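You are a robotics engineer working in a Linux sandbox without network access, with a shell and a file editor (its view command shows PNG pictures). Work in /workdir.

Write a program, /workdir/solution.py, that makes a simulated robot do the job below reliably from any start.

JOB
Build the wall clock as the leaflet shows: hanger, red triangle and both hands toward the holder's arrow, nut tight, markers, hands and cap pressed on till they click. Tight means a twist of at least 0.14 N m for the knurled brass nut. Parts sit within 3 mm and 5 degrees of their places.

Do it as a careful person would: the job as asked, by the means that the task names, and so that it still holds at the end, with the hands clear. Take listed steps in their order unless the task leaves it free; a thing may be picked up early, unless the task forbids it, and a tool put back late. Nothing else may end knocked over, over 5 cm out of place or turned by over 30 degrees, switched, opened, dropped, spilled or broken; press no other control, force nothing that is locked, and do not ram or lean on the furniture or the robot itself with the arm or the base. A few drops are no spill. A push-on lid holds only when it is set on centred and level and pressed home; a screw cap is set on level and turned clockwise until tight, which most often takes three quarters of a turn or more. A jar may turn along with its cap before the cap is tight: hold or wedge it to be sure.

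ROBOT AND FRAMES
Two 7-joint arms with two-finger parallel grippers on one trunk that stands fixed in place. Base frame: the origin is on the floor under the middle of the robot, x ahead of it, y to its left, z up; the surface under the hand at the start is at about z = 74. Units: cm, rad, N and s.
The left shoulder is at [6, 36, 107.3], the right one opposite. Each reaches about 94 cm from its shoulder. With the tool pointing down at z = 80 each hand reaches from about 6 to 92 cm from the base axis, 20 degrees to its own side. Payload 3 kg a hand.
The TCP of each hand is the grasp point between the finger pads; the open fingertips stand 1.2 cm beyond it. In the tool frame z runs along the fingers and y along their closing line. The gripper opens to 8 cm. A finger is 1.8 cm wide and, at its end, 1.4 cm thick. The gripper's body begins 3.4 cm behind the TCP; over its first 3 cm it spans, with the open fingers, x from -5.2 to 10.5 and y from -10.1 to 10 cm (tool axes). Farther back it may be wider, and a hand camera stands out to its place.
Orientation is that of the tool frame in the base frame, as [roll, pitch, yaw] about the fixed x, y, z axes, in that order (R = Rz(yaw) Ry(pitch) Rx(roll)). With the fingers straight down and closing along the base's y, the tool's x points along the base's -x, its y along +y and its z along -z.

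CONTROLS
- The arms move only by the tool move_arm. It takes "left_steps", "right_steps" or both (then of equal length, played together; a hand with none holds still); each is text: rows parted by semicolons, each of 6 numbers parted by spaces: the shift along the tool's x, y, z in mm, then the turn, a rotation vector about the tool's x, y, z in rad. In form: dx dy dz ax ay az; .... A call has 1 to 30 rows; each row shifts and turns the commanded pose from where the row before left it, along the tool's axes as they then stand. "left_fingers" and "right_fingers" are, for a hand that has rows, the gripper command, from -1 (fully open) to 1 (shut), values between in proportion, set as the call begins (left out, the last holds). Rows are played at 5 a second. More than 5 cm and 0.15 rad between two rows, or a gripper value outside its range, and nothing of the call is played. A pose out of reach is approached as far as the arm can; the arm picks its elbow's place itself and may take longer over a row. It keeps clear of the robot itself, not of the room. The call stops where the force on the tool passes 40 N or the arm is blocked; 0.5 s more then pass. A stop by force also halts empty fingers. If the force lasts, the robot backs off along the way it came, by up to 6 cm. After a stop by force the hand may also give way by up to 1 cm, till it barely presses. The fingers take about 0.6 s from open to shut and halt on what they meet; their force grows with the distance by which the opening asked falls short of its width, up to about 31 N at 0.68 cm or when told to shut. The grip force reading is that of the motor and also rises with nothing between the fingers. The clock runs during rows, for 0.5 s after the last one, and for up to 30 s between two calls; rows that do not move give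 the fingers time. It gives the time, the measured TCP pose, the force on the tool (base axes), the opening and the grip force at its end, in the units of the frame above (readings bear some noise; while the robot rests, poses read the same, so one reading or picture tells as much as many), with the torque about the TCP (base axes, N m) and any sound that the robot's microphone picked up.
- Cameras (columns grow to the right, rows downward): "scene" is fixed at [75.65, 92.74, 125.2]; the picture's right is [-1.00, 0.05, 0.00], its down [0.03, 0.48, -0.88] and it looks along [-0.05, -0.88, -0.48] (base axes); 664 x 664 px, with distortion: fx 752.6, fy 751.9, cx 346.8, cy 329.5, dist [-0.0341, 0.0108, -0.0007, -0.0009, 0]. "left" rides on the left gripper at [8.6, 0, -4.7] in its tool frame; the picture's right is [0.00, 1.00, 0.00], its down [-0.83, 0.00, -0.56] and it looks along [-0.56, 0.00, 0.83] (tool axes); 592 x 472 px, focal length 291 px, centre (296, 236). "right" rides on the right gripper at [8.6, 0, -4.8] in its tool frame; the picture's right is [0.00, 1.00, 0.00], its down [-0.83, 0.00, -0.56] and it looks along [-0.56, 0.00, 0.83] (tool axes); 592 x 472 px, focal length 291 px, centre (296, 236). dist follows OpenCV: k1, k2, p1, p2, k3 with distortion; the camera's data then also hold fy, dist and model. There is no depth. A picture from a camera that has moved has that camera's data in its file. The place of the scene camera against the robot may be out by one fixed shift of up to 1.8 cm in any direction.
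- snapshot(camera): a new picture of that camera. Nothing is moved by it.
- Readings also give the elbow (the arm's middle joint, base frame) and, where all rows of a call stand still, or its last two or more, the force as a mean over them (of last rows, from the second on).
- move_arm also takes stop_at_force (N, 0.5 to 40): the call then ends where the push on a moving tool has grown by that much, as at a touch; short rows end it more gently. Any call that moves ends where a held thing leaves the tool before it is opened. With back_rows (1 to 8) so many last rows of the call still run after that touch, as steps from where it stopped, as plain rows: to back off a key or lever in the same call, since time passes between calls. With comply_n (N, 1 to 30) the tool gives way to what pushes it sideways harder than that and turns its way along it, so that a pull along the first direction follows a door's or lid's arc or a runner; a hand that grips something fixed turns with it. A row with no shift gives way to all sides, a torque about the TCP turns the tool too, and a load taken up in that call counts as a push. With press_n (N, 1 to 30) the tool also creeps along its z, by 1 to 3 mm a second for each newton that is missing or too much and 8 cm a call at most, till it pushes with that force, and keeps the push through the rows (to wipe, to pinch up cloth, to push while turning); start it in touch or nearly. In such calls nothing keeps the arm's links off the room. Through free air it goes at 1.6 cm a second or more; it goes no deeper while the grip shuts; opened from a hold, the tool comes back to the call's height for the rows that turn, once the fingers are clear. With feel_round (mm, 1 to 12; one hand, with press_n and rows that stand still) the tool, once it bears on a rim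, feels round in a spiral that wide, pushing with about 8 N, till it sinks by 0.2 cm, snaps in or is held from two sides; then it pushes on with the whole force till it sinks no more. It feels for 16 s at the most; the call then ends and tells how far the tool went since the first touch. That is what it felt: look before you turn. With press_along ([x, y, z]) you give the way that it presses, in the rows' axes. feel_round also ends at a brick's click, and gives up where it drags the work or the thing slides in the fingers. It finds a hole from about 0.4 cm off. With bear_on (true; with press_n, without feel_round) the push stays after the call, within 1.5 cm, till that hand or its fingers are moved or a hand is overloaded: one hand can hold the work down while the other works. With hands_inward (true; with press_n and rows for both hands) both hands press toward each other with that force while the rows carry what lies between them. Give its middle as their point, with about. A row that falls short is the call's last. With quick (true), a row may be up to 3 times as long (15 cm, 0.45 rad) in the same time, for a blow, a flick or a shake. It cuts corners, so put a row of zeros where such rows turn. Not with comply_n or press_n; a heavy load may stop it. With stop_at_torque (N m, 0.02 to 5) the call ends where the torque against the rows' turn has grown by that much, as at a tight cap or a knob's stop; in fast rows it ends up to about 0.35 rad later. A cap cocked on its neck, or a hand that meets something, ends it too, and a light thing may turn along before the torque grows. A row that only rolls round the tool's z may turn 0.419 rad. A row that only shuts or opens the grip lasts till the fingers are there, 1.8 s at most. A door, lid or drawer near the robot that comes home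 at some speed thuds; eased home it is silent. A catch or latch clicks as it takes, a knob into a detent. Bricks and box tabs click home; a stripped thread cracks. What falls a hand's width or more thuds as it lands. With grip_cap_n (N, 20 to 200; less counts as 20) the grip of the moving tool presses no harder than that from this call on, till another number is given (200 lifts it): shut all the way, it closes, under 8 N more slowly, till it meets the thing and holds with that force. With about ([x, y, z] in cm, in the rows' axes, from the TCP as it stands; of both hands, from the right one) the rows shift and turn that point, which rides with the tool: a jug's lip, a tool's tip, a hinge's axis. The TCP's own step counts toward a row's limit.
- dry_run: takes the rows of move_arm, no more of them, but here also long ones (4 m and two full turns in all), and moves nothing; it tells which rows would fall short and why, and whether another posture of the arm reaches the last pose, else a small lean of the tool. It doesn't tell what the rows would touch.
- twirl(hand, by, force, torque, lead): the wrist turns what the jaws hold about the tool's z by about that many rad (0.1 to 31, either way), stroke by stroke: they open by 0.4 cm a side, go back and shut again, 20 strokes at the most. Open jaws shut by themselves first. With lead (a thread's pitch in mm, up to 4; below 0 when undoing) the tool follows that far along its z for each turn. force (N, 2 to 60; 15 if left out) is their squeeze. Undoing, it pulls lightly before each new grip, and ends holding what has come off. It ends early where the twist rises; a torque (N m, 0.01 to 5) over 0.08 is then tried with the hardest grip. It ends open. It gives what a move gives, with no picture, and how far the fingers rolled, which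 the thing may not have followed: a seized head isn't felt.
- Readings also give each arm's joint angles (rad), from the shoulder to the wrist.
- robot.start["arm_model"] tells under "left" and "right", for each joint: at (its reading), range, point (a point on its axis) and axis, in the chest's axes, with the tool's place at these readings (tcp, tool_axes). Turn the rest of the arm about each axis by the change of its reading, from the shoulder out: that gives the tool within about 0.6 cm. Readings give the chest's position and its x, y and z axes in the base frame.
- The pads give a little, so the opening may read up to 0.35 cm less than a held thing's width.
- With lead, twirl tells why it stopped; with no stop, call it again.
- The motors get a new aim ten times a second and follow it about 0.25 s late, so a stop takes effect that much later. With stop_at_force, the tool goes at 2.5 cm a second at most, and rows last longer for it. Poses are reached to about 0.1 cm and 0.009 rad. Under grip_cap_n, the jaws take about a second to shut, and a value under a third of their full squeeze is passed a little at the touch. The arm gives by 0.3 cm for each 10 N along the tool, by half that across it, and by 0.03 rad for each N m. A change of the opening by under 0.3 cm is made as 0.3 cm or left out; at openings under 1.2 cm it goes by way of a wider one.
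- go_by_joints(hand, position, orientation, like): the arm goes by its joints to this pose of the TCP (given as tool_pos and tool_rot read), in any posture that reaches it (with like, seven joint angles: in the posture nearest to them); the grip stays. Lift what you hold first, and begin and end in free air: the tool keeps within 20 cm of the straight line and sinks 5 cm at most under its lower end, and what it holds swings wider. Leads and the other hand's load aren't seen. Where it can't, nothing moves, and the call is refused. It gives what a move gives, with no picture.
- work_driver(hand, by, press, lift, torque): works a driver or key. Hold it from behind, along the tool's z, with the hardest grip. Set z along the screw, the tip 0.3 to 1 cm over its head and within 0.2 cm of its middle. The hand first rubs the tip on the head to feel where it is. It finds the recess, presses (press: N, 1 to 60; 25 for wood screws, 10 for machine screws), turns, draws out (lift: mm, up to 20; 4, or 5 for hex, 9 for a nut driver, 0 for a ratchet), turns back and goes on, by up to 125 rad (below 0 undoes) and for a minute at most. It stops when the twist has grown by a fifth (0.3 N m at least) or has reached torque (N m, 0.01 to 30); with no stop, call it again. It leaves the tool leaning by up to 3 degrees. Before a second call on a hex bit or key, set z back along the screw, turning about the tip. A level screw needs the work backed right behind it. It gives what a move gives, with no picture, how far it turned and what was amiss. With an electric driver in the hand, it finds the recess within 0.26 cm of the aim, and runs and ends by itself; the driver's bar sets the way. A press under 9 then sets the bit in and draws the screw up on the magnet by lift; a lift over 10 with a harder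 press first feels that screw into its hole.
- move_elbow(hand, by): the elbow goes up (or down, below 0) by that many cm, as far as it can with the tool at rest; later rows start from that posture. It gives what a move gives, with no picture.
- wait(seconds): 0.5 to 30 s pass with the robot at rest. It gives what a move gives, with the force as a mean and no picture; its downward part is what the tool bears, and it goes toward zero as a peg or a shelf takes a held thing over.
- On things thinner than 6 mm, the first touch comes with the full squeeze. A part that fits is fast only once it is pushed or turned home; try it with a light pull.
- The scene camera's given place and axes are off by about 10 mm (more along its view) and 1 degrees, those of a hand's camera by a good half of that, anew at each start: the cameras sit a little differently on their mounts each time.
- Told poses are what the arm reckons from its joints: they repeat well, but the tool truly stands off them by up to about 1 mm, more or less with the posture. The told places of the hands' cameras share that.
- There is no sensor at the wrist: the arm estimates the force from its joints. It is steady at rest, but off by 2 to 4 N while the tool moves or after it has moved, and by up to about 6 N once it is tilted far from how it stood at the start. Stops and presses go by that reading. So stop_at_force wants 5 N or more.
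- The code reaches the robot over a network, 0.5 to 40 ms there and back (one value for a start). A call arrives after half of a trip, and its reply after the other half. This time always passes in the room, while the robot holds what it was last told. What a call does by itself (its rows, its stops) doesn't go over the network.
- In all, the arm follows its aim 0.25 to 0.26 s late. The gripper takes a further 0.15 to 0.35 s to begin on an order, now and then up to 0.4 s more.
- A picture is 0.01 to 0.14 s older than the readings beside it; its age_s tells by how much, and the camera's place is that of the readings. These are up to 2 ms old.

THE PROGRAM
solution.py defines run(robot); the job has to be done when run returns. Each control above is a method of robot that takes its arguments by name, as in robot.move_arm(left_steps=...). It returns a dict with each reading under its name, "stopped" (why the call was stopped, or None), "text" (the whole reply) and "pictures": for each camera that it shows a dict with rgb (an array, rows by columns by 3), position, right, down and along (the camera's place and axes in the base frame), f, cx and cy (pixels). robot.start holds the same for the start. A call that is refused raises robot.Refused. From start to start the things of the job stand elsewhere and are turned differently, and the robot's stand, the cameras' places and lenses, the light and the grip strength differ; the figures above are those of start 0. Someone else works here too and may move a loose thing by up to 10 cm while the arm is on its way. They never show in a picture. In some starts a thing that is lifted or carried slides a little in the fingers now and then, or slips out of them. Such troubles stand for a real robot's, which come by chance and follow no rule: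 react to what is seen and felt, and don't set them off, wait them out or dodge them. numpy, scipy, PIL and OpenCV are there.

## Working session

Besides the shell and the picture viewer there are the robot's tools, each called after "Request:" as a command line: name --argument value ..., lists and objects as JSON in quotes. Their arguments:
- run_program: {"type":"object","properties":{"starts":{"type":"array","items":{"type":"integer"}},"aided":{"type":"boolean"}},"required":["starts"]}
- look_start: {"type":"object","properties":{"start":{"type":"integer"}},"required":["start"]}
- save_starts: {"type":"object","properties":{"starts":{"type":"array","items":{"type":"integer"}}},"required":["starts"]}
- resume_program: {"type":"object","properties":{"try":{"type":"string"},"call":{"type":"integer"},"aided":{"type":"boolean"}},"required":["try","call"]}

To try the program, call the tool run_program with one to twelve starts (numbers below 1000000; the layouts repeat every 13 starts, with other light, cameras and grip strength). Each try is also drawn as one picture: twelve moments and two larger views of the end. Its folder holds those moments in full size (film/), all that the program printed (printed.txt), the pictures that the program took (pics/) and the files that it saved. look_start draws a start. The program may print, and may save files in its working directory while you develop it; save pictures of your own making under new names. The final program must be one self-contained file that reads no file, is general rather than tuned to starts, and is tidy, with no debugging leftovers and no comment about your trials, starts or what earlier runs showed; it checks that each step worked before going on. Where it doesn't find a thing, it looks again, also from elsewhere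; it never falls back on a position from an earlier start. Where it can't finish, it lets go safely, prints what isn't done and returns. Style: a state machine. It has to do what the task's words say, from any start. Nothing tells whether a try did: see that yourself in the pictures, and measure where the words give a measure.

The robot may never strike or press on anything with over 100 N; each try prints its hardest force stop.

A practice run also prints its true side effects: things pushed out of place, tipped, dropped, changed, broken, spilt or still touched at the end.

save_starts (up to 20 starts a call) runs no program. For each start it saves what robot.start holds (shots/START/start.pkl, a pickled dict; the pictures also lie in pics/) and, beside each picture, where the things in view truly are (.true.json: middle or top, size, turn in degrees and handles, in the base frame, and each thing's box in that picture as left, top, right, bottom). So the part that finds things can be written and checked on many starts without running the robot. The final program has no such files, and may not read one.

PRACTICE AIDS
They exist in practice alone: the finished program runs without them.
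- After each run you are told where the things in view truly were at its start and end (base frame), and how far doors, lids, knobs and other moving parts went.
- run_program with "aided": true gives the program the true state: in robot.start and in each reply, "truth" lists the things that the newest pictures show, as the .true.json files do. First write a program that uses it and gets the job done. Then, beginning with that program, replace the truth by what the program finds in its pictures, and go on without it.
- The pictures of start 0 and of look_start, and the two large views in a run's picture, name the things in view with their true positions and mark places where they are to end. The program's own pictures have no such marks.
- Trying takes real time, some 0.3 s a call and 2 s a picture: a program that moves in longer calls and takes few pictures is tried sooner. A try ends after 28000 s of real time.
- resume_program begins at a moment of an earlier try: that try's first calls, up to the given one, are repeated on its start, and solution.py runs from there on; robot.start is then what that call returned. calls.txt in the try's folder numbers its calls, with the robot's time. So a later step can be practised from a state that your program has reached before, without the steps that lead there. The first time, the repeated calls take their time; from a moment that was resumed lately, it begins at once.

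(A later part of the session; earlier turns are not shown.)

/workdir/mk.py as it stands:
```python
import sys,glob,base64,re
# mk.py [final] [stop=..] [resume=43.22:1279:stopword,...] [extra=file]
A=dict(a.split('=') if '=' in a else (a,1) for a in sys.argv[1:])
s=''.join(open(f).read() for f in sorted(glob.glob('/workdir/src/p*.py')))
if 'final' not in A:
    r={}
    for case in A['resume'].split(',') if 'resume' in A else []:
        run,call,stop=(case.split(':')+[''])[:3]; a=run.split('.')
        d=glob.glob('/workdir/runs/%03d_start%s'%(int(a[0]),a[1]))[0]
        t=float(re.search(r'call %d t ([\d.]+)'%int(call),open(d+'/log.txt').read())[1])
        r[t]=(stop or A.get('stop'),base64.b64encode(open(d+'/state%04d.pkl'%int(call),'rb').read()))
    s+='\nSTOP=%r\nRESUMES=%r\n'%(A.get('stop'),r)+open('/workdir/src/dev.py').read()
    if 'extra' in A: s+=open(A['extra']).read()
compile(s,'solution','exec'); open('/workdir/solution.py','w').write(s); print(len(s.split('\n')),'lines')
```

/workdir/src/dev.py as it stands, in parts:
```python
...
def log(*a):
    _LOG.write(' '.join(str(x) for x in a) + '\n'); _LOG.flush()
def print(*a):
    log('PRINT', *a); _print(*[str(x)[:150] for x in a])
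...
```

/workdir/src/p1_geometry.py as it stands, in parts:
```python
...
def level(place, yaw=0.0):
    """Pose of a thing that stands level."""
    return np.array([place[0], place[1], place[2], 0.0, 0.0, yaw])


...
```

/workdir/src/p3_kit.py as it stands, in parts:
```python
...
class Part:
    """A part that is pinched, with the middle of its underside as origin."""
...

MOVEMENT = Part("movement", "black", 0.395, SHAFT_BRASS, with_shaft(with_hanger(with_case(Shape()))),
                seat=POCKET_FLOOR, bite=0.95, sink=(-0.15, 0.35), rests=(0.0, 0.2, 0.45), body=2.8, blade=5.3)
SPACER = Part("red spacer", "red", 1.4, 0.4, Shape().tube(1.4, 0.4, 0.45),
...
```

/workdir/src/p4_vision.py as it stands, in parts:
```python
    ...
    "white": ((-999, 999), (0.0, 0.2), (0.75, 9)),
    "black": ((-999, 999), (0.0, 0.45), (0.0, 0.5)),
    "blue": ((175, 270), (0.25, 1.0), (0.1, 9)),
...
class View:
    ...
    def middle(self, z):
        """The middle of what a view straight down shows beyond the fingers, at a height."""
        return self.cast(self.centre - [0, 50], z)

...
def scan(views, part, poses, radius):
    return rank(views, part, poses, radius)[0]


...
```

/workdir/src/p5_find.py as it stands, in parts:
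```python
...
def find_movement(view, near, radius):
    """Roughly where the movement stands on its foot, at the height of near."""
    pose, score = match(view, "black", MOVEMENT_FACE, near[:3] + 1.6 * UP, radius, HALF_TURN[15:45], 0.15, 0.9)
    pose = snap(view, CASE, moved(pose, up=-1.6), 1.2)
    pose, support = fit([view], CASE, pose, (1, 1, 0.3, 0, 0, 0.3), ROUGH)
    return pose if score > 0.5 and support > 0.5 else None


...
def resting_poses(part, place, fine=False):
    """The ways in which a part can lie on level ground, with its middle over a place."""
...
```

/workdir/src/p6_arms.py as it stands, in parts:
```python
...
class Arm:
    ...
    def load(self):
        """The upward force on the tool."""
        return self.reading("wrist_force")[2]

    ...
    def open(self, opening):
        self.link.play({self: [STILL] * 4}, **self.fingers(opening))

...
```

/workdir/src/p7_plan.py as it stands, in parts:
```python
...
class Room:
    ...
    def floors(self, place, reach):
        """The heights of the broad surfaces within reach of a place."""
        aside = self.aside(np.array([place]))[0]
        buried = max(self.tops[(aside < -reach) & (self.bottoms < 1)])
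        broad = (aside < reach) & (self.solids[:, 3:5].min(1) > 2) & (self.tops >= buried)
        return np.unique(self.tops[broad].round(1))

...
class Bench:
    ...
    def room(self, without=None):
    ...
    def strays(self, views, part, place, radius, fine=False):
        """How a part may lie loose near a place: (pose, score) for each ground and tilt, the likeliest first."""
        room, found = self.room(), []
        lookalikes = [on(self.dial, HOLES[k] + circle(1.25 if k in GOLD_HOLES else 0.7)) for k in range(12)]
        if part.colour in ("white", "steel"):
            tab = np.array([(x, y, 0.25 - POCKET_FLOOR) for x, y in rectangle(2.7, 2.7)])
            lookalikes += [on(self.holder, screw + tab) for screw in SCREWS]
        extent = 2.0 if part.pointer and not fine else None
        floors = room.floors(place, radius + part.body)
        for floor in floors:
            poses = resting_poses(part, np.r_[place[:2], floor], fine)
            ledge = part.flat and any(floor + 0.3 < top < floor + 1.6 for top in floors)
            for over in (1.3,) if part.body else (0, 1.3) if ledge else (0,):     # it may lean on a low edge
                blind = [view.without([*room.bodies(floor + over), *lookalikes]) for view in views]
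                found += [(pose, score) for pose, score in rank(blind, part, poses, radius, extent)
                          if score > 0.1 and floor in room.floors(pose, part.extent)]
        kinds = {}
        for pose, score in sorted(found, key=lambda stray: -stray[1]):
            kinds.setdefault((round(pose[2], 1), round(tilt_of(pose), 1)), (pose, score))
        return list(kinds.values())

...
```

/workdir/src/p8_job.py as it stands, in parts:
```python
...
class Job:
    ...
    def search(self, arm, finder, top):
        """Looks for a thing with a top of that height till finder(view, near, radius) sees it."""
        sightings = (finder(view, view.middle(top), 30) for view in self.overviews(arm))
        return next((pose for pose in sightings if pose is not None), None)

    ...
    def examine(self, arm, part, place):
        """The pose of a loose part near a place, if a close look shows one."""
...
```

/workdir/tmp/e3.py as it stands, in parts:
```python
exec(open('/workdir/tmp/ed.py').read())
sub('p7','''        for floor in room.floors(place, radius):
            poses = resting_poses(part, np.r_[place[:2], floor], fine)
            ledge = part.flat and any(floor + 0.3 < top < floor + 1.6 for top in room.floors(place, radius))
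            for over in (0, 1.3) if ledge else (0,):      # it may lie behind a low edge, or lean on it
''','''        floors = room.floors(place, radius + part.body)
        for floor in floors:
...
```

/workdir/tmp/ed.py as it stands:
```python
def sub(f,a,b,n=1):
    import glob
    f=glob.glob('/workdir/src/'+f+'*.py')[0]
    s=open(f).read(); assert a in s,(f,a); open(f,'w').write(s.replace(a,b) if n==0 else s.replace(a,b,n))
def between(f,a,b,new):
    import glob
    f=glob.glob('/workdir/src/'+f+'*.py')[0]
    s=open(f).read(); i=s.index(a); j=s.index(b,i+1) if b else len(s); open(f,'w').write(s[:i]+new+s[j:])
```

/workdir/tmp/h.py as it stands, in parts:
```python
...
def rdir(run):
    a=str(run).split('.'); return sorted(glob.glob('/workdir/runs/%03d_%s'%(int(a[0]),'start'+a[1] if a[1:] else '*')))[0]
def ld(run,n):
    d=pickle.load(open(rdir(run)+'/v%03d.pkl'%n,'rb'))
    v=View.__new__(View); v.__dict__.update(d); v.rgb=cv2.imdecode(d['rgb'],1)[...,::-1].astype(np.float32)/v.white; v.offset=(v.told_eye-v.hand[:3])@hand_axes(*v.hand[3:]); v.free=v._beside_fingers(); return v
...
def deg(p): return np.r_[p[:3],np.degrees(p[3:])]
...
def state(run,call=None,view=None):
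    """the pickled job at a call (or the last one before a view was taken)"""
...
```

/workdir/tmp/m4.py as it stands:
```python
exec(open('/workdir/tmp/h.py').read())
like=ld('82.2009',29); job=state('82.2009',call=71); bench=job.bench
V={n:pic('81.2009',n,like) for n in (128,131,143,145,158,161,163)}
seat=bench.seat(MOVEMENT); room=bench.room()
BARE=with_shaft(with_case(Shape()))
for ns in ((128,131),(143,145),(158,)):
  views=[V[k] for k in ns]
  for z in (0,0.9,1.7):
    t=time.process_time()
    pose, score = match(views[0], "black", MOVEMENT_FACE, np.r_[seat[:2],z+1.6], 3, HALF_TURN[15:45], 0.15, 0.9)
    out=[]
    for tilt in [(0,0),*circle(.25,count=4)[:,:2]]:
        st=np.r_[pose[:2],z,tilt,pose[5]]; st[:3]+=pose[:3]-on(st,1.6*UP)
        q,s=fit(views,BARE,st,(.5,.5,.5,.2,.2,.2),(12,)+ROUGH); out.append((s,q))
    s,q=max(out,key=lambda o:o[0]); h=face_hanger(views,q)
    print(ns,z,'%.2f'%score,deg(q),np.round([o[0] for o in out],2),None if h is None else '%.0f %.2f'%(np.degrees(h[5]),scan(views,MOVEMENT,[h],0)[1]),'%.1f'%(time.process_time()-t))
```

```bash
cd /workdir; cat > tmp/e4.py <<'E'
exec(open('/workdir/tmp/ed.py').read())
sub('p4','''    "black": (''','''    "dark": ((-999, 999), (0.0, 0.45), (0.0, 0.72)),      # black, also with a sheen on it
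    "black": (''')
sub('p3','Part("movement", "black"','Part("movement", "dark"')
E
python tmp/e4.py; sed -i 's/^print(\[deg(x) for x in bench.suspects.*//' tmp/m1.py; python tmp/m1.py | tail -n 24 | cut -c1-200; python tmp/m4.py
```

```text
(128, 131) [73.078 15.16   1.7    0.     0.     0.   ] 0.45 [73.126 15.377  1.42   8.602 -3.116 -1.411] 0.79 0.64 0.15
(128, 131) [72.89  15.035  0.9    0.     0.    -3.047] 0.37 [73.127 15.376  1.419  8.562 -3.041 -1.424] 0.80 0.62 0.15
(128, 131) [73.015 15.414  1.287 11.459 -0.    -0.   ] 0.32 [73.128 15.381  1.418  8.893 -3.264 -1.41 ] 0.79 0.63 0.13
(128, 131) [73.088 15.295  1.455  8.103 -8.103 -0.   ] 0.32 [73.127 15.377  1.419  8.602 -3.08  -1.435] 0.80 0.63 0.15
(128, 131) [73.053 15.185  1.7    0.     0.     0.   ] 0.47 [73.126 15.376  1.423  8.53  -3.002 -1.431] 0.81 0.62 0.16
(128, 131) [73.25  15.32   1.455  8.103 -8.103 -0.   ] 0.34 [73.126 15.377  1.417  8.623 -3.132 -1.418] 0.79 0.63 0.14
(128, 131) [72.865 14.935  0.9    0.     0.     0.   ] 0.34 [73.126 15.375  1.42   8.535 -3.014 -1.427] 0.80 0.62 0.16
(128, 131) [ 73.306  15.185   1.287  -0.    -11.459  -0.   ] 0.33 [73.125 15.372  1.415  8.386 -2.958 -1.418] 0.81 0.62 0.16
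(128, 131) [73.078 15.289  1.287 11.459 -0.    -0.   ] 0.43 [73.128 15.381  1.418  8.893 -3.264 -1.41 ] 0.79 0.63 0.13
(128, 131) [73.203 15.348  1.7    0.     0.     0.   ] 0.42 [73.126 15.375  1.421  8.492 -2.881 -1.456] 0.82 0.62 0.17
(128, 131) [73.015 15.223  0.9    0.     0.     0.   ] 0.41 [73.126 15.376  1.421  8.554 -3.027 -1.439] 0.80 0.62 0.16
(128, 131) [73.338 15.42   1.455  8.103 -8.103 -0.   ] 0.35 [73.126 15.376  1.421  8.514 -3.044 -1.43 ] 0.80 0.62 0.16
(143, 145) [73.078 15.16   1.7    0.     0.     0.   ] 0.48 [73.117 15.374  1.445  8.611 -3.074 -1.313] 0.81 0.62 0.18
(143, 145) [72.89  14.973  0.9    0.     0.     0.   ] 0.41 [73.117 15.373  1.444  8.575 -3.011 -1.327] 0.83 0.63 0.18
(143, 145) [72.818 14.963  1.514 -8.103  8.103 -0.   ] 0.36 [73.134 15.158  1.334 -0.288 -4.682  0.679] 0.56 0.52 0.36
(143, 145) [73.006 15.233  2.314  8.103  8.103 -0.   ] 0.33 [73.117 15.374  1.441  8.691 -3.209 -1.281] 0.81 0.62 0.16
(143, 145) [73.053 15.185  1.7    0.     0.     0.   ] 0.50 [73.119 15.377  1.444  8.512 -3.105 -1.338] 0.84 0.61 0.18
(143, 145) [73.188 15.383  1.455  8.103 -8.103 -0.   ] 0.36 [73.118 15.375  1.445  8.682 -3.156 -1.292] 0.81 0.62 0.17
(143, 145) [72.865 14.998  0.9    0.     0.    -3.047] 0.35 [73.117 15.373  1.442  8.601 -3.067 -1.309] 0.81 0.62 0.17
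(143, 145) [72.8   15.185  1.717  0.    11.459  0.   ] 0.34 [73.117 15.378  1.445  8.576 -2.997 -1.379] 0.85 0.62 0.18
(143, 145) [73.015 15.035  0.9    0.     0.     0.   ] 0.45 [73.117 15.373  1.443  8.579 -3.042 -1.318] 0.81 0.61 0.18
(143, 145) [73.275 15.358  1.455  8.103 -8.103 -0.   ] 0.38 [73.118 15.375  1.444  8.678 -3.192 -1.285] 0.81 0.61 0.17
(143, 145) [73.203 15.41   1.7    0.     0.     0.   ] 0.38 [73.117 15.374  1.443  8.626 -3.12  -1.301] 0.80 0.62 0.17
(143, 145) [73.015 15.289  1.287 11.459 -0.    -0.   ] 0.37 [73.118 15.374  1.443  8.687 -3.198 -1.283] 0.81 0.61 0.16
(128, 131) 0 0.28 [ 73.019  16.186  -0.225 -18.539  -3.173  36.611] [0.15 0.22 0.18 0.23 0.15] 307 0.13 0.3
(128, 131) 0.9 0.30 [73.128 15.383  1.415  8.677 -3.052 -1.172] [0.62 0.7  0.42 0.38 0.69] -1 0.61 0.3
(128, 131) 1.7 0.29 [73.128 15.382  1.419  8.586 -2.871 -1.238] [0.71 0.7  0.49 0.44 0.68] -1 0.61 0.2
(143, 145) 0 0.31 [72.669 17.468  0.571 27.593  3.888 43.319] [0.18 0.26 0.2  0.23 0.22] 313 0.13 0.3
(143, 145) 0.9 0.33 [73.113 15.375  1.434  8.552 -2.828 -1.103] [0.67 0.73 0.57 0.41 0.77] -1 0.64 0.3
(143, 145) 1.7 0.32 [73.112 15.376  1.434  8.592 -2.881 -1.102] [0.73 0.74 0.57 0.47 0.73] -1 0.64 0.3
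(158,) 0 0.26 [72.937 15.27   1.622  5.966  4.382 -0.901] [0.66 0.42 0.64 0.49 0.44] -1 0.47 0.2
(158,) 0.9 0.28 [73.074 15.261  1.647  5.918 -3.174 -0.756] [0.92 0.9  0.92 0.73 0.92] -1 0.77 0.1
(158,) 1.7 0.27 [73.068 15.261  1.675  5.951 -3.111 -0.784] [0.87 0.91 0.91 0.69 0.91] -1 0.77 0.1
```

```bash
cd /workdir; cat > tmp/e5.py <<'E'
exec(open('/workdir/tmp/ed.py').read())
sub('p7','''        floors = room.floors(place, radius + part.body)
        for floor in floors:
            poses = resting_poses(part, np.r_[place[:2], floor], fine)
            ledge = part.flat and any(floor + 0.3 < top < floor + 1.6 for top in floors)
            for over in (1.3,) if part.body else (0, 1.3) if ledge else (0,):     # it may lean on a low edge
''','''        for floor in room.floors(place, radius):
            poses = resting_poses(part, np.r_[place[:2], floor], fine)
            ledge = part.flat and any(floor + 0.3 < top < floor + 1.6 for top in room.floors(place, radius))
            for over in (0, 1.3) if ledge else (0,):      # it may lie behind a low edge, or lean on it
''')
E
python tmp/e5.py; cat > tmp/m7.py <<'E'
exec(open('/workdir/tmp/h.py').read())
import re
from multiprocessing import Pool
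cases=pickle.load(open('/workdir/tmp/movcases.pkl','rb'))
def one(c):
    run,a,b=c
    V=[ld(run,n) for n in (a-1,a,b)]
    T=[t for t in V[1].truth if 'movement' in t['name']][0]
    s=open(rdir(run)+'/log.txt').read()
    try: job=state(run,view=b+1)
    except Exception as e: return run,'nostate'
    old=re.search(r'MEAS \[%d, %d\] \[([^\]]*)\]'%(a,b),s)[1]
    old=np.array(old.split(),float)
    place=find_movement(V[0],V[0].middle(0),30)
    if place is None: place=level(old)
    job.bench.stock[MOVEMENT]=[]
    job.views_of=lambda *a,**k: iter(V[1:])
    out=[]
    for col in ('black','dark'):
        MOVEMENT.colour=col
        p=job.examine(job.left,MOVEMENT,place)
        out.append(None if p is None else (np.round(deg(p)-old,2)[[0,1,3,4,5]].tolist(),round(scan(V[1:],MOVEMENT,[p],0)[1],2)))
    return run,out
with Pool(2) as P:
    for r in P.imap(one,list(cases.values())[8:]):
        o=r[1]
        if isinstance(o,str) or None in o or np.abs(o[1][0]).max()>0.3 or o[0][1]<0.4: print(r)
print('done')
E
time python tmp/m7.py
```

```text
('082.2009', [([-0.0, -0.0, 0.0, 0.0, -0.0], 0.39), ([-0.0, -0.0, 0.0, 0.0, -0.0], 0.71)])
done
real	7m54.843s
user	15m21.249s
sys	0m11.489s
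```

```bash
cd /workdir; cat > tmp/pecks.py <<'E'
import glob,re,sys
for run in sys.argv[1:]:
    out=[]
    for f in sorted(glob.glob('/workdir/runs/%s_*/log.txt'%run)):
        s=open(f).read(); n=0; on=False
        for l in s.split('\n'):
            if l.startswith('STATE'): on=l.startswith('STATE fit_part movement')
            if on and 'stop_at_force=6' in l: n+=1
        out.append('%s:%d'%(f.split('start')[1].split('/')[0],n))
    print(run,*out)
E
python tmp/pecks.py 062 067 070 077; sed -i 's/seat=POCKET_FLOOR, bite=0.95/seat=POCKET_FLOOR, bite=1.4/' src/p3_kit.py; python mk.py stop=spacer
```

```text
062 37:1 38:1 39:3 40:1 41:2 42:1 43:1 44:3
067 45:1 46:1 47:1 48:1 49:1 50:1 51:7 52:27 53:1 54:1 55:1 56:1
070 57:2 58:1 59:13 60:4 61:1 62:2 63:1 64:3 65:1 66:1 67:1 68:1
077 69:1 70:1 71:1 72:4 73:1 74:2
2489 lines
```

Request:
run_program --starts '[57,58,59,60,61,62,63,64,65,66,67,68]' --aided true

```text
start 57: the program ran to its end; ended at 172 s after 93 calls; force stops 0; side effects: none; picture: runs/083_start57/film.png
truly, at the start (base frame, cm): clock movement middle [86.9, 34.6, 77.4], turned -16.0 degrees; red rubber spacer middle [84.6, -5.6, 75.8], turned -91.0 degrees; blue resin dial middle [64.2, 39.2, 80.5], turned -129.0 degrees; steel washer middle [84.5, -11.6, 75.7], turned -91.0 degrees; knurled brass nut middle [84.5, -17.6, 75.2], turned -91.0 degrees; large gold marker middle [59.1, -1.3, 75.6], turned -87.0 degrees; large gold marker middle [59.3, -5.5, 75.6], turned -87.0 degrees; large gold marker middle [63.5, -1.1, 75.6], turned -87.0 degrees; large gold marker middle [63.7, -5.3, 75.6], turned -87.0 degrees; small white marker middle [59.5, -9.7, 75.6], turned -87.0 degrees; small white marker middle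 [59.8, -13.9, 75.6], turned -87.0 degrees; small white marker middle [60.0, -18.1, 75.6], turned -87.0 degrees; small white marker middle [60.2, -22.3, 75.6], turned -87.0 degrees; small white marker middle [63.9, -9.5, 75.6], turned -87.0 degrees; small white marker middle [64.1, -13.7, 75.6], turned -87.0 degrees; small white marker middle [64.4, -17.9, 75.6], turned -87.0 degrees
truly, at the end (base frame, cm): clock movement middle [74.1, 14.9, 78.3], turned -90.0 degrees; red rubber spacer middle [84.6, -5.6, 75.8], turned -91.0 degrees; blue resin dial middle [64.2, 39.2, 80.5], turned -129.0 degrees; steel washer middle [84.5, -11.6, 75.7], turned -91.0 degrees; knurled brass nut middle [84.5, -17.6, 75.2], turned -91.0 degrees; large gold marker middle [59.1, -1.3, 75.6], turned -87.0 degrees; large gold marker middle [59.3, -5.5, 75.6], turned -87.0 degrees; large gold marker middle [63.5, -1.1, 75.6], turned -87.0 degrees; large gold marker middle [63.7, -5.3, 75.6], turned -87.0 degrees; small white marker middle [59.5, -9.7, 75.6], turned -87.0 degrees; small white marker middle [59.8, -13.9, 75.6], turned -87.0 degrees; small white marker middle [60.0, -18.1, 75.6], turned -87.0 degrees; small white marker middle [60.2, -22.3, 75.6], turned -87.0 degrees; small white marker middle [63.9, -9.5, 75.6], turned -87.0 degrees; small white marker middle [64.1, -13.7, 75.6], turned -87.0 degrees; small white marker middle [64.4, -17.9, 75.6], turned -87.0 degrees
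not done: red spacer, dial, washer, nut, running the nut down, aligning the dial, tightening the nut, gold marker, gold marker, gold marker, gold mark

start 58: the program ran to its end; ended at 168 s after 85 calls; force stops 0; side effects: none; picture: runs/083_start58/film.png
truly, at the start (base frame, cm): clock movement middle [88.9, 35.9, 77.4], turned -14.0 degrees; red rubber spacer middle [81.8, -10.6, 75.8], turned -93.0 degrees; blue resin dial middle [62.0, 43.3, 80.5], turned -105.0 degrees; steel washer middle [81.5, -16.6, 75.7], turned -93.0 degrees; knurled brass nut middle [81.2, -22.6, 75.2], turned -93.0 degrees; large gold marker middle [59.7, -4.2, 75.6], turned -83.0 degrees; large gold marker middle [60.2, -8.4, 75.6], turned -83.0 degrees; large gold marker middle [64.1, -3.7, 75.6], turned -83.0 degrees; large gold marker middle [64.6, -7.9, 75.6], turned -83.0 degrees; small white marker middle [60.7, -12.6, 75.6], turned -83.0 degrees; small white marker middle [61.2, -16.8, 75.6], turned -83.0 degrees; small white marker middle [61.7, -20.9, 75.6], turned -83.0 degrees; small white marker middle [62.1, -25.1, 75.6], turned -83.0 degrees; small white marker middle [65.1, -12.1, 75.6], turned -83.0 degrees; small white marker middle [65.5, -16.3, 75.6], turned -83.0 degrees; small white marker middle [66.0, -20.4, 75.6], turned -83.0 degrees
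truly, at the end (base frame, cm): clock movement middle [74.2, 14.9, 78.3], turned -90.0 degrees; red rubber spacer middle [81.8, -10.6, 75.8], turned -93.0 degrees; blue resin dial middle [62.0, 43.3, 80.5], turned -105.0 degrees; steel washer middle [81.5, -16.6, 75.7], turned -93.0 degrees; knurled brass nut middle [81.2, -22.6, 75.2], turned -93.0 degrees; large gold marker middle [59.7, -4.2, 75.6], turned -83.0 degrees; large gold marker middle [60.2, -8.4, 75.6], turned -83.0 degrees; large gold marker middle [64.1, -3.7, 75.6], turned -83.0 degrees; small white marker middle [60.7, -12.6, 75.6], turned -83.0 degrees; small white marker middle [61.2, -16.8, 75.6], turned -83.0 degrees; small white marker middle [62.1, -25.1, 75.6], turned -83.0 degrees; short hour hand middle [76.3, -11.2, 75.2], turned 177.0 degrees; long minute hand middle [75.7, -23.1, 75.2], turned 177.0 degrees; black center cap middle [80.9, -28.6, 75.3], turned -93.0 degrees
not done: red spacer, dial, washer, nut, running the nut down, aligning the dial, tightening the nut, gold marker, gold marker, gold marker, gold mark

start 59: the program ran to its end; ended at 165 s after 85 calls; force stops 0; side effects: none; picture: runs/083_start59/film.png
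truly, at the start (base frame, cm): clock movement middle [85.5, 40.0, 77.4], turned -2.0 degrees; red rubber spacer middle [85.2, -5.8, 75.8], turned -86.0 degrees; blue resin dial middle [68.3, 45.7, 80.5], turned -63.0 degrees; steel washer middle [85.5, -11.8, 75.7], turned -86.0 degrees; knurled brass nut middle [85.9, -17.8, 75.2], turned -86.0 degrees; large gold marker middle [66.3, -3.9, 75.6], turned -93.0 degrees; large gold marker middle [66.0, -8.1, 75.6], turned -93.0 degrees; large gold marker middle [70.7, -4.2, 75.6], turned -93.0 degrees; large gold marker middle [70.4, -8.4, 75.6], turned -93.0 degrees; small white marker middle [65.8, -12.3, 75.6], turned -93.0 degrees; small white marker middle [65.6, -16.5, 75.6], turned -93.0 degrees; small white marker middle [65.3, -20.7, 75.6], turned -93.0 degrees; small white marker middle [65.1, -24.9, 75.6], turned -93.0 degrees; small white marker middle [70.2, -12.6, 75.6], turned -93.0 degrees; small white marker middle [70.0, -16.7, 75.6], turned -93.0 degrees; small white marker middle [69.7, -20.9, 75.6], turned -93.0 degrees
truly, at the end (base frame, cm): clock movement middle [74.2, 15.0, 78.3], turned -90.0 degrees; red rubber spacer middle [85.2, -5.8, 75.8], turned -86.0 degrees; blue resin dial middle [68.3, 45.7, 80.5], turned -63.0 degrees; steel washer middle [85.5, -11.8, 75.7], turned -86.0 degrees; knurled brass nut middle [85.9, -17.8, 75.2], turned -86.0 degrees; large gold marker middle [66.3, -3.9, 75.6], turned -93.0 degrees; large gold marker middle [66.0, -8.1, 75.6], turned -93.0 degrees; large gold marker middle [70.7, -4.2, 75.6], turned -93.0 degrees; large gold marker middle [70.4, -8.4, 75.6], turned -93.0 degrees; small white marker middle [65.8, -12.3, 75.6], turned -93.0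 degrees; small white marker middle [65.6, -16.5, 75.6], turned -93.0 degrees; small white marker middle [65.3, -20.7, 75.6], turned -93.0 degrees; small white marker middle [65.1, -24.9, 75.6], turned -93.0 degrees; small white marker middle [70.2, -12.6, 75.6], turned -93.0 degrees; small white marker middle [70.0, -16.7, 75.6], turned -93.0 degrees; small white marker middle [69.7, -20.9, 75.6], turned -93.0 degrees
not done: red spacer, dial, washer, nut, running the nut down, aligning the dial, tightening the nut, gold marker, gold marker, gold marker, gold mark

start 60: the program ran to its end; ended at 166 s after 85 calls; force stops 0; side effects: none; picture: runs/083_start60/film.png
truly, at the start (base frame, cm): clock movement middle [86.3, 35.2, 77.4], turned -55.0 degrees; red rubber spacer middle [84.1, -6.6, 75.8], turned -93.0 degrees; blue resin dial middle [66.0, 41.6, 80.5], turned -99.0 degrees; steel washer middle [83.8, -12.6, 75.7], turned -93.0 degrees; knurled brass nut middle [83.5, -18.6, 75.2], turned -93.0 degrees; large gold marker middle [59.5, -5.1, 75.6], turned -74.0 degrees; large gold marker middle [60.7, -9.1, 75.6], turned -74.0 degrees; large gold marker middle [63.8, -3.9, 75.6], turned -74.0 degrees; large gold marker middle [64.9, -7.9, 75.6], turned -74.0 degrees; small white marker middle [61.9, -13.2, 75.6], turned -74.0 degrees; small white marker middle [63.1, -17.2, 75.6], turned -74.0 degrees; small white marker middle [64.3, -21.2, 75.6], turned -74.0 degrees; small white marker middle [65.5, -25.3, 75.6], turned -74.0 degrees; small white marker middle [66.1, -11.9, 75.6], turned -74.0 degrees; small white marker middle [67.3, -16.0, 75.6], turned -74.0 degrees; small white marker middle [68.5, -20.0,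 75.6], turned -74.0 degrees
truly, at the end (base frame, cm): clock movement middle [74.2, 15.0, 78.3], turned -89.0 degrees; red rubber spacer middle [84.1, -6.6, 75.8], turned -93.0 degrees; blue resin dial middle [66.0, 41.6, 80.5], turned -99.0 degrees; steel washer middle [83.8, -12.6, 75.7], turned -93.0 degrees; knurled brass nut middle [83.5, -18.6, 75.2], turned -93.0 degrees; large gold marker middle [59.5, -5.1, 75.6], turned -74.0 degrees; large gold marker middle [60.7, -9.1, 75.6], turned -74.0 degrees; large gold marker middle [63.8, -3.9, 75.6], turned -74.0 degrees; large gold marker middle [64.9, -7.9, 75.6], turned -74.0 degrees; small white marker middle [61.9, -13.2, 75.6], turned -74.0 degrees; small white marker middle [63.1, -17.2, 75.6], turned -74.0 degrees; small white marker middle [64.3, -21.2, 75.6], turned -74.0 degrees; small white marker middle [65.5, -25.3, 75.6], turned -74.0 degrees; small white marker middle [66.1, -11.9, 75.6], turned -74.0 degrees; small white marker middle [67.3, -16.0, 75.6], turned -74.0 degrees; small white marker middle [68.5, -20.0, 75.6], turned -74.0 degrees
not done: red spacer, dial, washer, nut, running the nut down, aligning the dial, tightening the nut, gold marker, gold marker, gold marker, gold mark

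start 61: the program ran to its end; ended at 164 s after 85 calls; force stops 0; side effects: none; picture: runs/083_start61/film.png
truly, at the start (base frame, cm): clock movement middle [83.4, 43.1, 77.4], turned 16.0 degrees; red rubber spacer middle [81.8, -10.3, 75.8], turned -99.0 degrees; blue resin dial middle [59.2, 44.7, 80.5], turned -100.0 degrees; steel washer middle [80.8, -16.2, 75.7], turned -99.0 degrees; knurled brass nut middle [79.8, -22.2, 75.2], turned -99.0 degrees; large gold marker middle [57.7, -3.9, 75.6], turned -89.0 degrees; large gold marker middle [57.8, -8.1, 75.6], turned -89.0 degrees; large gold marker middle [62.1, -3.8, 75.6], turned -89.0 degrees; large gold marker middle [62.2, -8.0, 75.6], turned -89.0 degrees; small white marker middle [57.9, -12.3, 75.6], turned -89.0 degrees; small white marker middle [58.0, -16.5, 75.6], turned -89.0 degrees; small white marker middle [58.1, -20.7, 75.6], turned -89.0 degrees; small white marker middle [58.2, -24.9, 75.6], turned -89.0 degrees; small white marker middle [62.3, -12.2, 75.6], turned -89.0 degrees; small white marker middle [62.4, -16.4, 75.6], turned -89.0 degrees; small white marker middle [62.5, -20.6, 75.6], turned -89.0 degrees
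truly, at the end (base frame, cm): clock movement middle [74.2, 15.1, 78.3], turned -90.0 degrees; red rubber spacer middle [81.8, -10.3, 75.8], turned -99.0 degrees; blue resin dial middle [59.2, 44.7, 80.5], turned -100.0 degrees; steel washer middle [80.8, -16.2, 75.7], turned -99.0 degrees; large gold marker middle [57.7, -3.9, 75.6], turned -89.0 degrees; large gold marker middle [57.8, -8.1, 75.6], turned -89.0 degrees; large gold marker middle [62.1, -3.8, 75.6], turned -89.0 degrees; large gold marker middle [62.2, -8.0, 75.6], turned -89.0 degrees; small white marker middle [57.9, -12.3, 75.6], turned -89.0 degrees; small white marker middle [58.0, -16.5, 75.6], turned -89.0 degrees; small white marker middle [58.1, -20.7, 75.6], turned -89.0 degrees; small white marker middle [58.2, -24.9, 75.6], turned -89.0 degrees; small white marker middle [62.3, -12.2, 75.6], turned -89.0 degrees; small white marker middle [62.4, -16.4, 75.6], turned -89.0 degrees; small white marker middle [62.5, -20.6, 75.6], turned -89.0 degrees; small white marker middle [62.6, -24.8, 75.6], turned -89.0 degrees
not done: red spacer, dial, washer, nut, running the nut down, aligning the dial, tightening the nut, gold marker, gold marker, gold marker, gold mark

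start 62: the program ran to its end; ended at 162 s after 86 calls; force stops 0; side effects: none; picture: runs/083_start62/film.png
truly, at the start (base frame, cm): clock movement middle [85.4, 35.6, 77.4], turned -4.0 degrees; red rubber spacer middle [74.9, -11.1, 75.8], turned -91.0 degrees; blue resin dial middle [66.5, 47.3, 80.5], turned -125.0 degrees; steel washer middle [74.8, -17.1, 75.7], turned -91.0 degrees; knurled brass nut middle [74.7, -23.1, 75.2], turned -91.0 degrees; large gold marker middle [58.0, -2.8, 75.6], turned -89.0 degrees; large gold marker middle [58.1, -7.0, 75.6], turned -89.0 degrees; large gold marker middle [62.4, -2.7, 75.6], turned -89.0 degrees; large gold marker middle [62.5, -6.9, 75.6], turned -89.0 degrees; small white marker middle [58.1, -11.2, 75.6], turned -89.0 degrees; small white marker middle [58.1, -15.4, 75.6], turned -89.0 degrees; small white marker middle [58.2, -19.6, 75.6], turned -89.0 degrees; small white marker middle [58.2, -23.8, 75.6], turned -89.0 degrees; small white marker middle [62.5, -11.1, 75.6], turned -89.0 degrees; small white marker middle [62.5, -15.3, 75.6], turned -89.0 degrees; small white marker middle [62.6, -19.5, 75.6], turned -89.0 degrees
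truly, at the end (base frame, cm): clock movement middle [74.2, 15.0, 78.3], turned -90.0 degrees; red rubber spacer middle [74.9, -11.1, 75.8], turned -91.0 degrees; blue resin dial middle [66.5, 47.3, 80.5], turned -125.0 degrees; steel washer middle [74.8, -17.1, 75.7], turned -91.0 degrees; knurled brass nut middle [74.7, -23.1, 75.2], turned -91.0 degrees; large gold marker middle [58.0, -2.8, 75.6], turned -89.0 degrees; large gold marker middle [58.1, -7.0, 75.6], turned -89.0 degrees; large gold marker middle [62.4, -2.7, 75.6], turned -89.0 degrees; large gold marker middle [62.5, -6.9, 75.6], turned -89.0 degrees; small white marker middle [58.1, -11.2, 75.6], turned -89.0 degrees; small white marker middle [58.1, -15.4, 75.6], turned -89.0 degrees; small white marker middle [58.2, -19.6, 75.6], turned -89.0 degrees; small white marker middle [58.2, -23.8, 75.6], turned -89.0 degrees; small white marker middle [62.5, -11.1, 75.6], turned -89.0 degrees; small white marker middle [62.5, -15.3, 75.6], turned -89.0 degrees; small white marker middle [62.6, -19.5, 75.6], turned -89.0 degrees
not done: red spacer, dial, washer, nut, running the nut down, aligning the dial, tightening the nut, gold marker, gold marker, gold marker, gold mark

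start 63: the program ran to its end; ended at 212 s after 107 calls; force stops 0; side effects: none; picture: runs/083_start63/film.png
truly, at the start (base frame, cm): clock movement middle [87.1, 37.5, 77.4], turned -15.0 degrees; red rubber spacer middle [81.3, -6.3, 75.8], turned -78.0 degrees; blue resin dial middle [65.7, 46.4, 80.5], turned -111.0 degrees; steel washer middle [82.6, -12.2, 75.7], turned -78.0 degrees; knurled brass nut middle [83.8, -18.0, 75.2], turned -78.0 degrees; large gold marker middle [62.6, -2.0, 75.6], turned -100.0 degrees; large gold marker middle [61.8, -6.1, 75.6], turned -100.0 degrees; large gold marker middle [66.9, -2.7, 75.6], turned -100.0 degrees; large gold marker middle [66.2, -6.9, 75.6], turned -100.0 degrees; small white marker middle [61.1, -10.3, 75.6], turned -100.0 degrees; small white marker middle [60.4, -14.4, 75.6], turned -100.0 degrees; small white marker middle [59.6, -18.5, 75.6], turned -100.0 degrees; small white marker middle [58.9, -22.7, 75.6], turned -100.0 degrees; small white marker middle [65.4, -11.0, 75.6], turned -100.0 degrees; small white marker middle [64.7, -15.2, 75.6], turned -100.0 degrees; small white marker middle [64.0, -19.3, 75.6], turned -100.0 degrees
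truly, at the end (base frame, cm): clock movement middle [74.2, 14.9, 78.3], turned -91.0 degrees; red rubber spacer middle [81.3, -6.3, 75.8], turned -78.0 degrees; blue resin dial middle [65.7, 46.4, 80.5], turned -111.0 degrees; steel washer middle [82.6, -12.2, 75.7], turned -78.0 degrees; knurled brass nut middle [83.8, -18.0, 75.2], turned -78.0 degrees; large gold marker middle [62.6, -2.0, 75.6], turned -100.0 degrees; large gold marker middle [61.8, -6.1, 75.6], turned -100.0 degrees; large gold marker middle [66.9, -2.7, 75.6], turned -100.0 degrees; large gold marker middle [66.2, -6.9, 75.6], turned -100.0 degrees; small white marker middle [61.1, -10.3, 75.6], turned -100.0 degrees; small white marker middle [60.4, -14.4, 75.6], turned -100.0 degrees; small white marker middle [59.6, -18.5, 75.6], turned -100.0 degrees; small white marker middle [58.9, -22.7, 75.6], turned -100.0 degrees; small white marker middle [65.4, -11.0, 75.6], turned -100.0 degrees; small white marker middle [64.7, -15.2, 75.6], turned -100.0 degrees; small white marker middle [64.0, -19.3, 75.6], turned -100.0 degrees
movement: the left arm was stopped: stopped in row 10 (left hand): the held thing left the tool; the commanded pose is now the measured one
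not done: red spacer, dial, washer, nut, running the nut down, aligning the dial, tightening the nut, gold marker, gold marker, gold marker, gold mark

start 64: the program ran to its end; ended at 169 s after 85 calls; force stops 0; side effects: none; picture: runs/083_start64/film.png
truly, at the start (base frame, cm): clock movement middle [82.8, 40.5, 77.4], turned -19.0 degrees; red rubber spacer middle [86.6, -8.5, 75.8], turned -92.0 degrees; blue resin dial middle [64.5, 40.4, 80.5], turned -70.0 degrees; steel washer middle [86.3, -14.5, 75.7], turned -92.0 degrees; knurled brass nut middle [86.1, -20.5, 75.2], turned -92.0 degrees; large gold marker middle [64.9, -9.6, 75.6], turned -97.0 degrees; large gold marker middle [64.5, -13.7, 75.6], turned -97.0 degrees; large gold marker middle [69.3, -10.1, 75.6], turned -97.0 degrees; large gold marker middle [68.8, -14.2, 75.6], turned -97.0 degrees; small white marker middle [64.0, -17.9, 75.6], turned -97.0 degrees; small white marker middle [63.5, -22.1, 75.6], turned -97.0 degrees; small white marker middle [63.0, -26.3, 75.6], turned -97.0 degrees; small white marker middle [62.6, -30.4, 75.6], turned -97.0 degrees; small white marker middle [68.4, -18.4, 75.6], turned -97.0 degrees; small white marker middle [67.9, -22.6, 75.6], turned -97.0 degrees; small white marker middle [67.4, -26.8, 75.6], turned -97.0 degrees
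truly, at the end (base frame, cm): clock movement middle [74.2, 14.9, 78.3], turned -90.0 degrees; blue resin dial middle [64.5, 40.4, 80.5], turned -70.0 degrees; knurled brass nut middle [86.1, -20.5, 75.2], turned -92.0 degrees; large gold marker middle [64.9, -9.6, 75.6], turned -97.0 degrees; large gold marker middle [64.5, -13.7, 75.6], turned -97.0 degrees; large gold marker middle [69.3, -10.1, 75.6], turned -97.0 degrees; large gold marker middle [68.8, -14.2, 75.6], turned -97.0 degrees; small white marker middle [64.0, -17.9, 75.6], turned -97.0 degrees; small white marker middle [63.5, -22.1, 75.6], turned -97.0 degrees; small white marker middle [63.0, -26.3, 75.6], turned -97.0 degrees; small white marker middle [62.6, -30.4, 75.6], turned -97.0 degrees; small white marker middle [68.4, -18.4, 75.6], turned -97.0 degrees; small white marker middle [67.9, -22.6, 75.6], turned -97.0 degrees; small white marker middle [67.4, -26.8, 75.6], turned -97.0 degrees; small white marker middle [66.9, -30.9, 75.6], turned -97.0 degrees; short hour hand middle [81.0, -9.1, 75.2], turned 178.0 degrees
not done: red spacer, dial, washer, nut, running the nut down, aligning the dial, tightening the nut, gold marker, gold marker, gold marker, gold mark

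start 65: the program ran to its end; ended at 163 s after 85 calls; force stops 0; side effects: none; picture: runs/083_start65/film.png
truly, at the start (base frame, cm): clock movement middle [80.4, 40.3, 77.4], turned -22.0 degrees; red rubber spacer middle [83.4, -7.6, 75.8], turned -92.0 degrees; blue resin dial middle [63.3, 42.1, 80.5], turned -84.0 degrees; steel washer middle [83.3, -13.6, 75.7], turned -92.0 degrees; knurled brass nut middle [83.1, -19.6, 75.2], turned -92.0 degrees; large gold marker middle [64.7, -4.8, 75.6], turned -100.0 degrees; large gold marker middle [63.9, -9.0, 75.6], turned -100.0 degrees; large gold marker middle [69.0, -5.6, 75.6], turned -100.0 degrees; large gold marker middle [68.2, -9.8, 75.6], turned -100.0 degrees; small white marker middle [63.1, -13.1, 75.6], turned -100.0 degrees; small white marker middle [62.4, -17.2, 75.6], turned -100.0 degrees; small white marker middle [61.6, -21.4, 75.6], turned -100.0 degrees; small white marker middle [60.9, -25.5, 75.6], turned -100.0 degrees; small white marker middle [67.5, -13.9, 75.6], turned -100.0 degrees; small white marker middle [66.7, -18.0, 75.6], turned -100.0 degrees; small white marker middle [65.9, -22.2, 75.6], turned -100.0 degrees
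truly, at the end (base frame, cm): clock movement middle [74.3, 15.0, 78.3], turned -89.0 degrees; red rubber spacer middle [83.4, -7.6, 75.8], turned -92.0 degrees; blue resin dial middle [63.3, 42.1, 80.5], turned -84.0 degrees; steel washer middle [83.3, -13.6, 75.7], turned -92.0 degrees; knurled brass nut middle [83.1, -19.6, 75.2], turned -92.0 degrees; large gold marker middle [64.7, -4.8, 75.6], turned -100.0 degrees; large gold marker middle [63.9, -9.0, 75.6], turned -100.0 degrees; large gold marker middle [69.0, -5.6, 75.6], turned -100.0 degrees; large gold marker middle [68.2, -9.8, 75.6], turned -100.0 degrees; small white marker middle [63.1, -13.1, 75.6], turned -100.0 degrees; small white marker middle [62.4, -17.2, 75.6], turned -100.0 degrees; small white marker middle [61.6, -21.4, 75.6], turned -100.0 degrees; small white marker middle [60.9, -25.5, 75.6], turned -100.0 degrees; small white marker middle [67.5, -13.9, 75.6], turned -100.0 degrees; small white marker middle [66.7, -18.0, 75.6], turned -100.0 degrees; small white marker middle [65.9, -22.2, 75.6], turned -100.0 degrees
not done: red spacer, dial, washer, nut, running the nut down, aligning the dial, tightening the nut, gold marker, gold marker, gold marker, gold mark

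start 66: the program ran to its end; ended at 160 s after 85 calls; force stops 0; side effects: none; picture: runs/083_start66/film.png
truly, at the start (base frame, cm): clock movement middle [87.0, 35.8, 77.4], turned -45.0 degrees; red rubber spacer middle [85.9, -9.3, 75.8], turned -97.0 degrees; blue resin dial middle [64.6, 37.0, 80.5], turned -92.0 degrees; steel washer middle [85.1, -15.3, 75.7], turned -97.0 degrees; knurled brass nut middle [84.4, -21.2, 75.2], turned -97.0 degrees; large gold marker middle [64.7, -8.1, 75.6], turned -85.0 degrees; large gold marker middle [65.0, -12.3, 75.6], turned -85.0 degrees; large gold marker middle [69.1, -7.8, 75.6], turned -85.0 degrees; large gold marker middle [69.4, -12.0, 75.6], turned -85.0 degrees; small white marker middle [65.4, -16.5, 75.6], turned -85.0 degrees; small white marker middle [65.7, -20.7, 75.6], turned -85.0 degrees; small white marker middle [66.0, -24.9, 75.6], turned -85.0 degrees; small white marker middle [66.4, -29.1, 75.6], turned -85.0 degrees; small white marker middle [69.7, -16.1, 75.6], turned -85.0 degrees; small white marker middle [70.1, -20.3, 75.6], turned -85.0 degrees; small white marker middle [70.4, -24.5, 75.6], turned -85.0 degrees
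truly, at the end (base frame, cm): clock movement middle [74.2, 15.0, 78.3], turned -90.0 degrees; red rubber spacer middle [85.9, -9.3, 75.8], turned -97.0 degrees; blue resin dial middle [64.6, 37.0, 80.5], turned -92.0 degrees; large gold marker middle [64.7, -8.1, 75.6], turned -85.0 degrees; large gold marker middle [65.0, -12.3, 75.6], turned -85.0 degrees; large gold marker middle [69.1, -7.8, 75.6], turned -85.0 degrees; large gold marker middle [69.4, -12.0, 75.6], turned -85.0 degrees; small white marker middle [65.4, -16.5, 75.6], turned -85.0 degrees; small white marker middle [65.7, -20.7, 75.6], turned -85.0 degrees; small white marker middle [66.0, -24.9, 75.6], turned -85.0 degrees; small white marker middle [66.4, -29.1, 75.6], turned -85.0 degrees; small white marker middle [69.7, -16.1, 75.6], turned -85.0 degrees; small white marker middle [70.1, -20.3, 75.6], turned -85.0 degrees; small white marker middle [70.4, -24.5, 75.6], turned -85.0 degrees; small white marker middle [70.7, -28.7, 75.6], turned -85.0 degrees; short hour hand middle [80.3, -9.5, 75.2], turned 173.0 degrees
not done: red spacer, dial, washer, nut, running the nut down, aligning the dial, tightening the nut, gold marker, gold marker, gold marker, gold mark

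start 67: the program ran to its end; ended at 173 s after 90 calls; force stops 0; side effects: none; picture: runs/083_start67/film.png
truly, at the start (base frame, cm): clock movement middle [86.8, 37.9, 77.4], turned -18.0 degrees; red rubber spacer middle [84.8, -3.5, 75.8], turned -88.0 degrees; blue resin dial middle [66.9, 44.7, 80.5], turned -129.0 degrees; steel washer middle [85.0, -9.5, 75.7], turned -88.0 degrees; knurled brass nut middle [85.2, -15.5, 75.2], turned -88.0 degrees; large gold marker middle [60.4, -0.5, 75.6], turned -91.0 degrees; large gold marker middle [60.3, -4.7, 75.6], turned -91.0 degrees; large gold marker middle [64.8, -0.6, 75.6], turned -91.0 degrees; large gold marker middle [64.7, -4.8, 75.6], turned -91.0 degrees; small white marker middle [60.3, -8.9, 75.6], turned -91.0 degrees; small white marker middle [60.2, -13.1, 75.6], turned -91.0 degrees; small white marker middle [60.1, -17.3, 75.6], turned -91.0 degrees; small white marker middle [60.0, -21.5, 75.6], turned -91.0 degrees; small white marker middle [64.7, -9.0, 75.6], turned -91.0 degrees; small white marker middle [64.6, -13.2, 75.6], turned -91.0 degrees; small white marker middle [64.5, -17.4, 75.6], turned -91.0 degrees
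truly, at the end (base frame, cm): clock movement middle [74.2, 15.0, 78.3], turned -90.0 degrees; red rubber spacer middle [84.8, -3.5, 75.8], turned -88.0 degrees; blue resin dial middle [66.9, 44.7, 80.5], turned -129.0 degrees; steel washer middle [85.0, -9.5, 75.7], turned -88.0 degrees; knurled brass nut middle [85.2, -15.5, 75.2], turned -88.0 degrees; large gold marker middle [60.4, -0.5, 75.6], turned -91.0 degrees; large gold marker middle [60.3, -4.7, 75.6], turned -91.0 degrees; large gold marker middle [64.8, -0.6, 75.6], turned -91.0 degrees; large gold marker middle [64.7, -4.8, 75.6], turned -91.0 degrees; small white marker middle [60.3, -8.9, 75.6], turned -91.0 degrees; small white marker middle [60.2, -13.1, 75.6], turned -91.0 degrees; small white marker middle [60.1, -17.3, 75.6], turned -91.0 degrees; small white marker middle [60.0, -21.5, 75.6], turned -91.0 degrees; small white marker middle [64.7, -9.0, 75.6], turned -91.0 degrees; small white marker middle [64.6, -13.2, 75.6], turned -91.0 degrees; small white marker middle [64.5, -17.4, 75.6], turned -91.0 degrees
not done: red spacer, dial, washer, nut, running the nut down, aligning the dial, tightening the nut, gold marker, gold marker, gold marker, gold mark

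start 68: the program ran to its end; ended at 168 s after 89 calls; force stops 0; side effects: none; picture: runs/083_start68/film.png
truly, at the start (base frame, cm): clock movement middle [81.7, 41.7, 77.4], turned -7.0 degrees; red rubber spacer middle [84.6, -0.6, 75.8], turned -93.0 degrees; blue resin dial middle [61.0, 40.0, 80.5], turned -135.0 degrees; steel washer middle [84.2, -6.6, 75.7], turned -93.0 degrees; knurled brass nut middle [83.9, -12.6, 75.2], turned -93.0 degrees; large gold marker middle [65.1, -1.4, 75.6], turned -102.0 degrees; large gold marker middle [64.2, -5.5, 75.6], turned -102.0 degrees; large gold marker middle [69.4, -2.3, 75.6], turned -102.0 degrees; large gold marker middle [68.5, -6.4, 75.6], turned -102.0 degrees; small white marker middle [63.4, -9.6, 75.6], turned -102.0 degrees; small white marker middle [62.5, -13.7, 75.6], turned -102.0 degrees; small white marker middle [61.6, -17.8, 75.6], turned -102.0 degrees; small white marker middle [60.8, -21.9, 75.6], turned -102.0 degrees; small white marker middle [67.7, -10.5, 75.6], turned -102.0 degrees; small white marker middle [66.8, -14.6, 75.6], turned -102.0 degrees; small white marker middle [65.9, -18.7, 75.6], turned -102.0 degrees
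truly, at the end (base frame, cm): clock movement middle [74.1, 15.0, 78.3], turned -90.0 degrees; red rubber spacer middle [84.6, -0.6, 75.8], turned -93.0 degrees; blue resin dial middle [61.0, 40.0, 80.5], turned -135.0 degrees; steel washer middle [84.2, -6.6, 75.7], turned -93.0 degrees; knurled brass nut middle [83.9, -12.6, 75.2], turned -93.0 degrees; large gold marker middle [65.1, -1.4, 75.6], turned -102.0 degrees; large gold marker middle [64.2, -5.5, 75.6], turned -102.0 degrees; large gold marker middle [69.4, -2.3, 75.6], turned -102.0 degrees; large gold marker middle [68.5, -6.4, 75.6], turned -102.0 degrees; small white marker middle [63.4, -9.6, 75.6], turned -102.0 degrees; small white marker middle [62.5, -13.7, 75.6], turned -102.0 degrees; small white marker middle [61.6, -17.8, 75.6], turned -102.0 degrees; small white marker middle [60.8, -21.9, 75.6], turned -102.0 degrees; small white marker middle [67.7, -10.5, 75.6], turned -102.0 degrees; small white marker middle [66.8, -14.6, 75.6], turned -102.0 degrees; small white marker middle [65.9, -18.7, 75.6], turned -102.0 degrees
not done: red spacer, dial, washer, nut, running the nut down, aligning the dial, tightening the nut, gold marker, gold marker, gold marker, gold mark
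```

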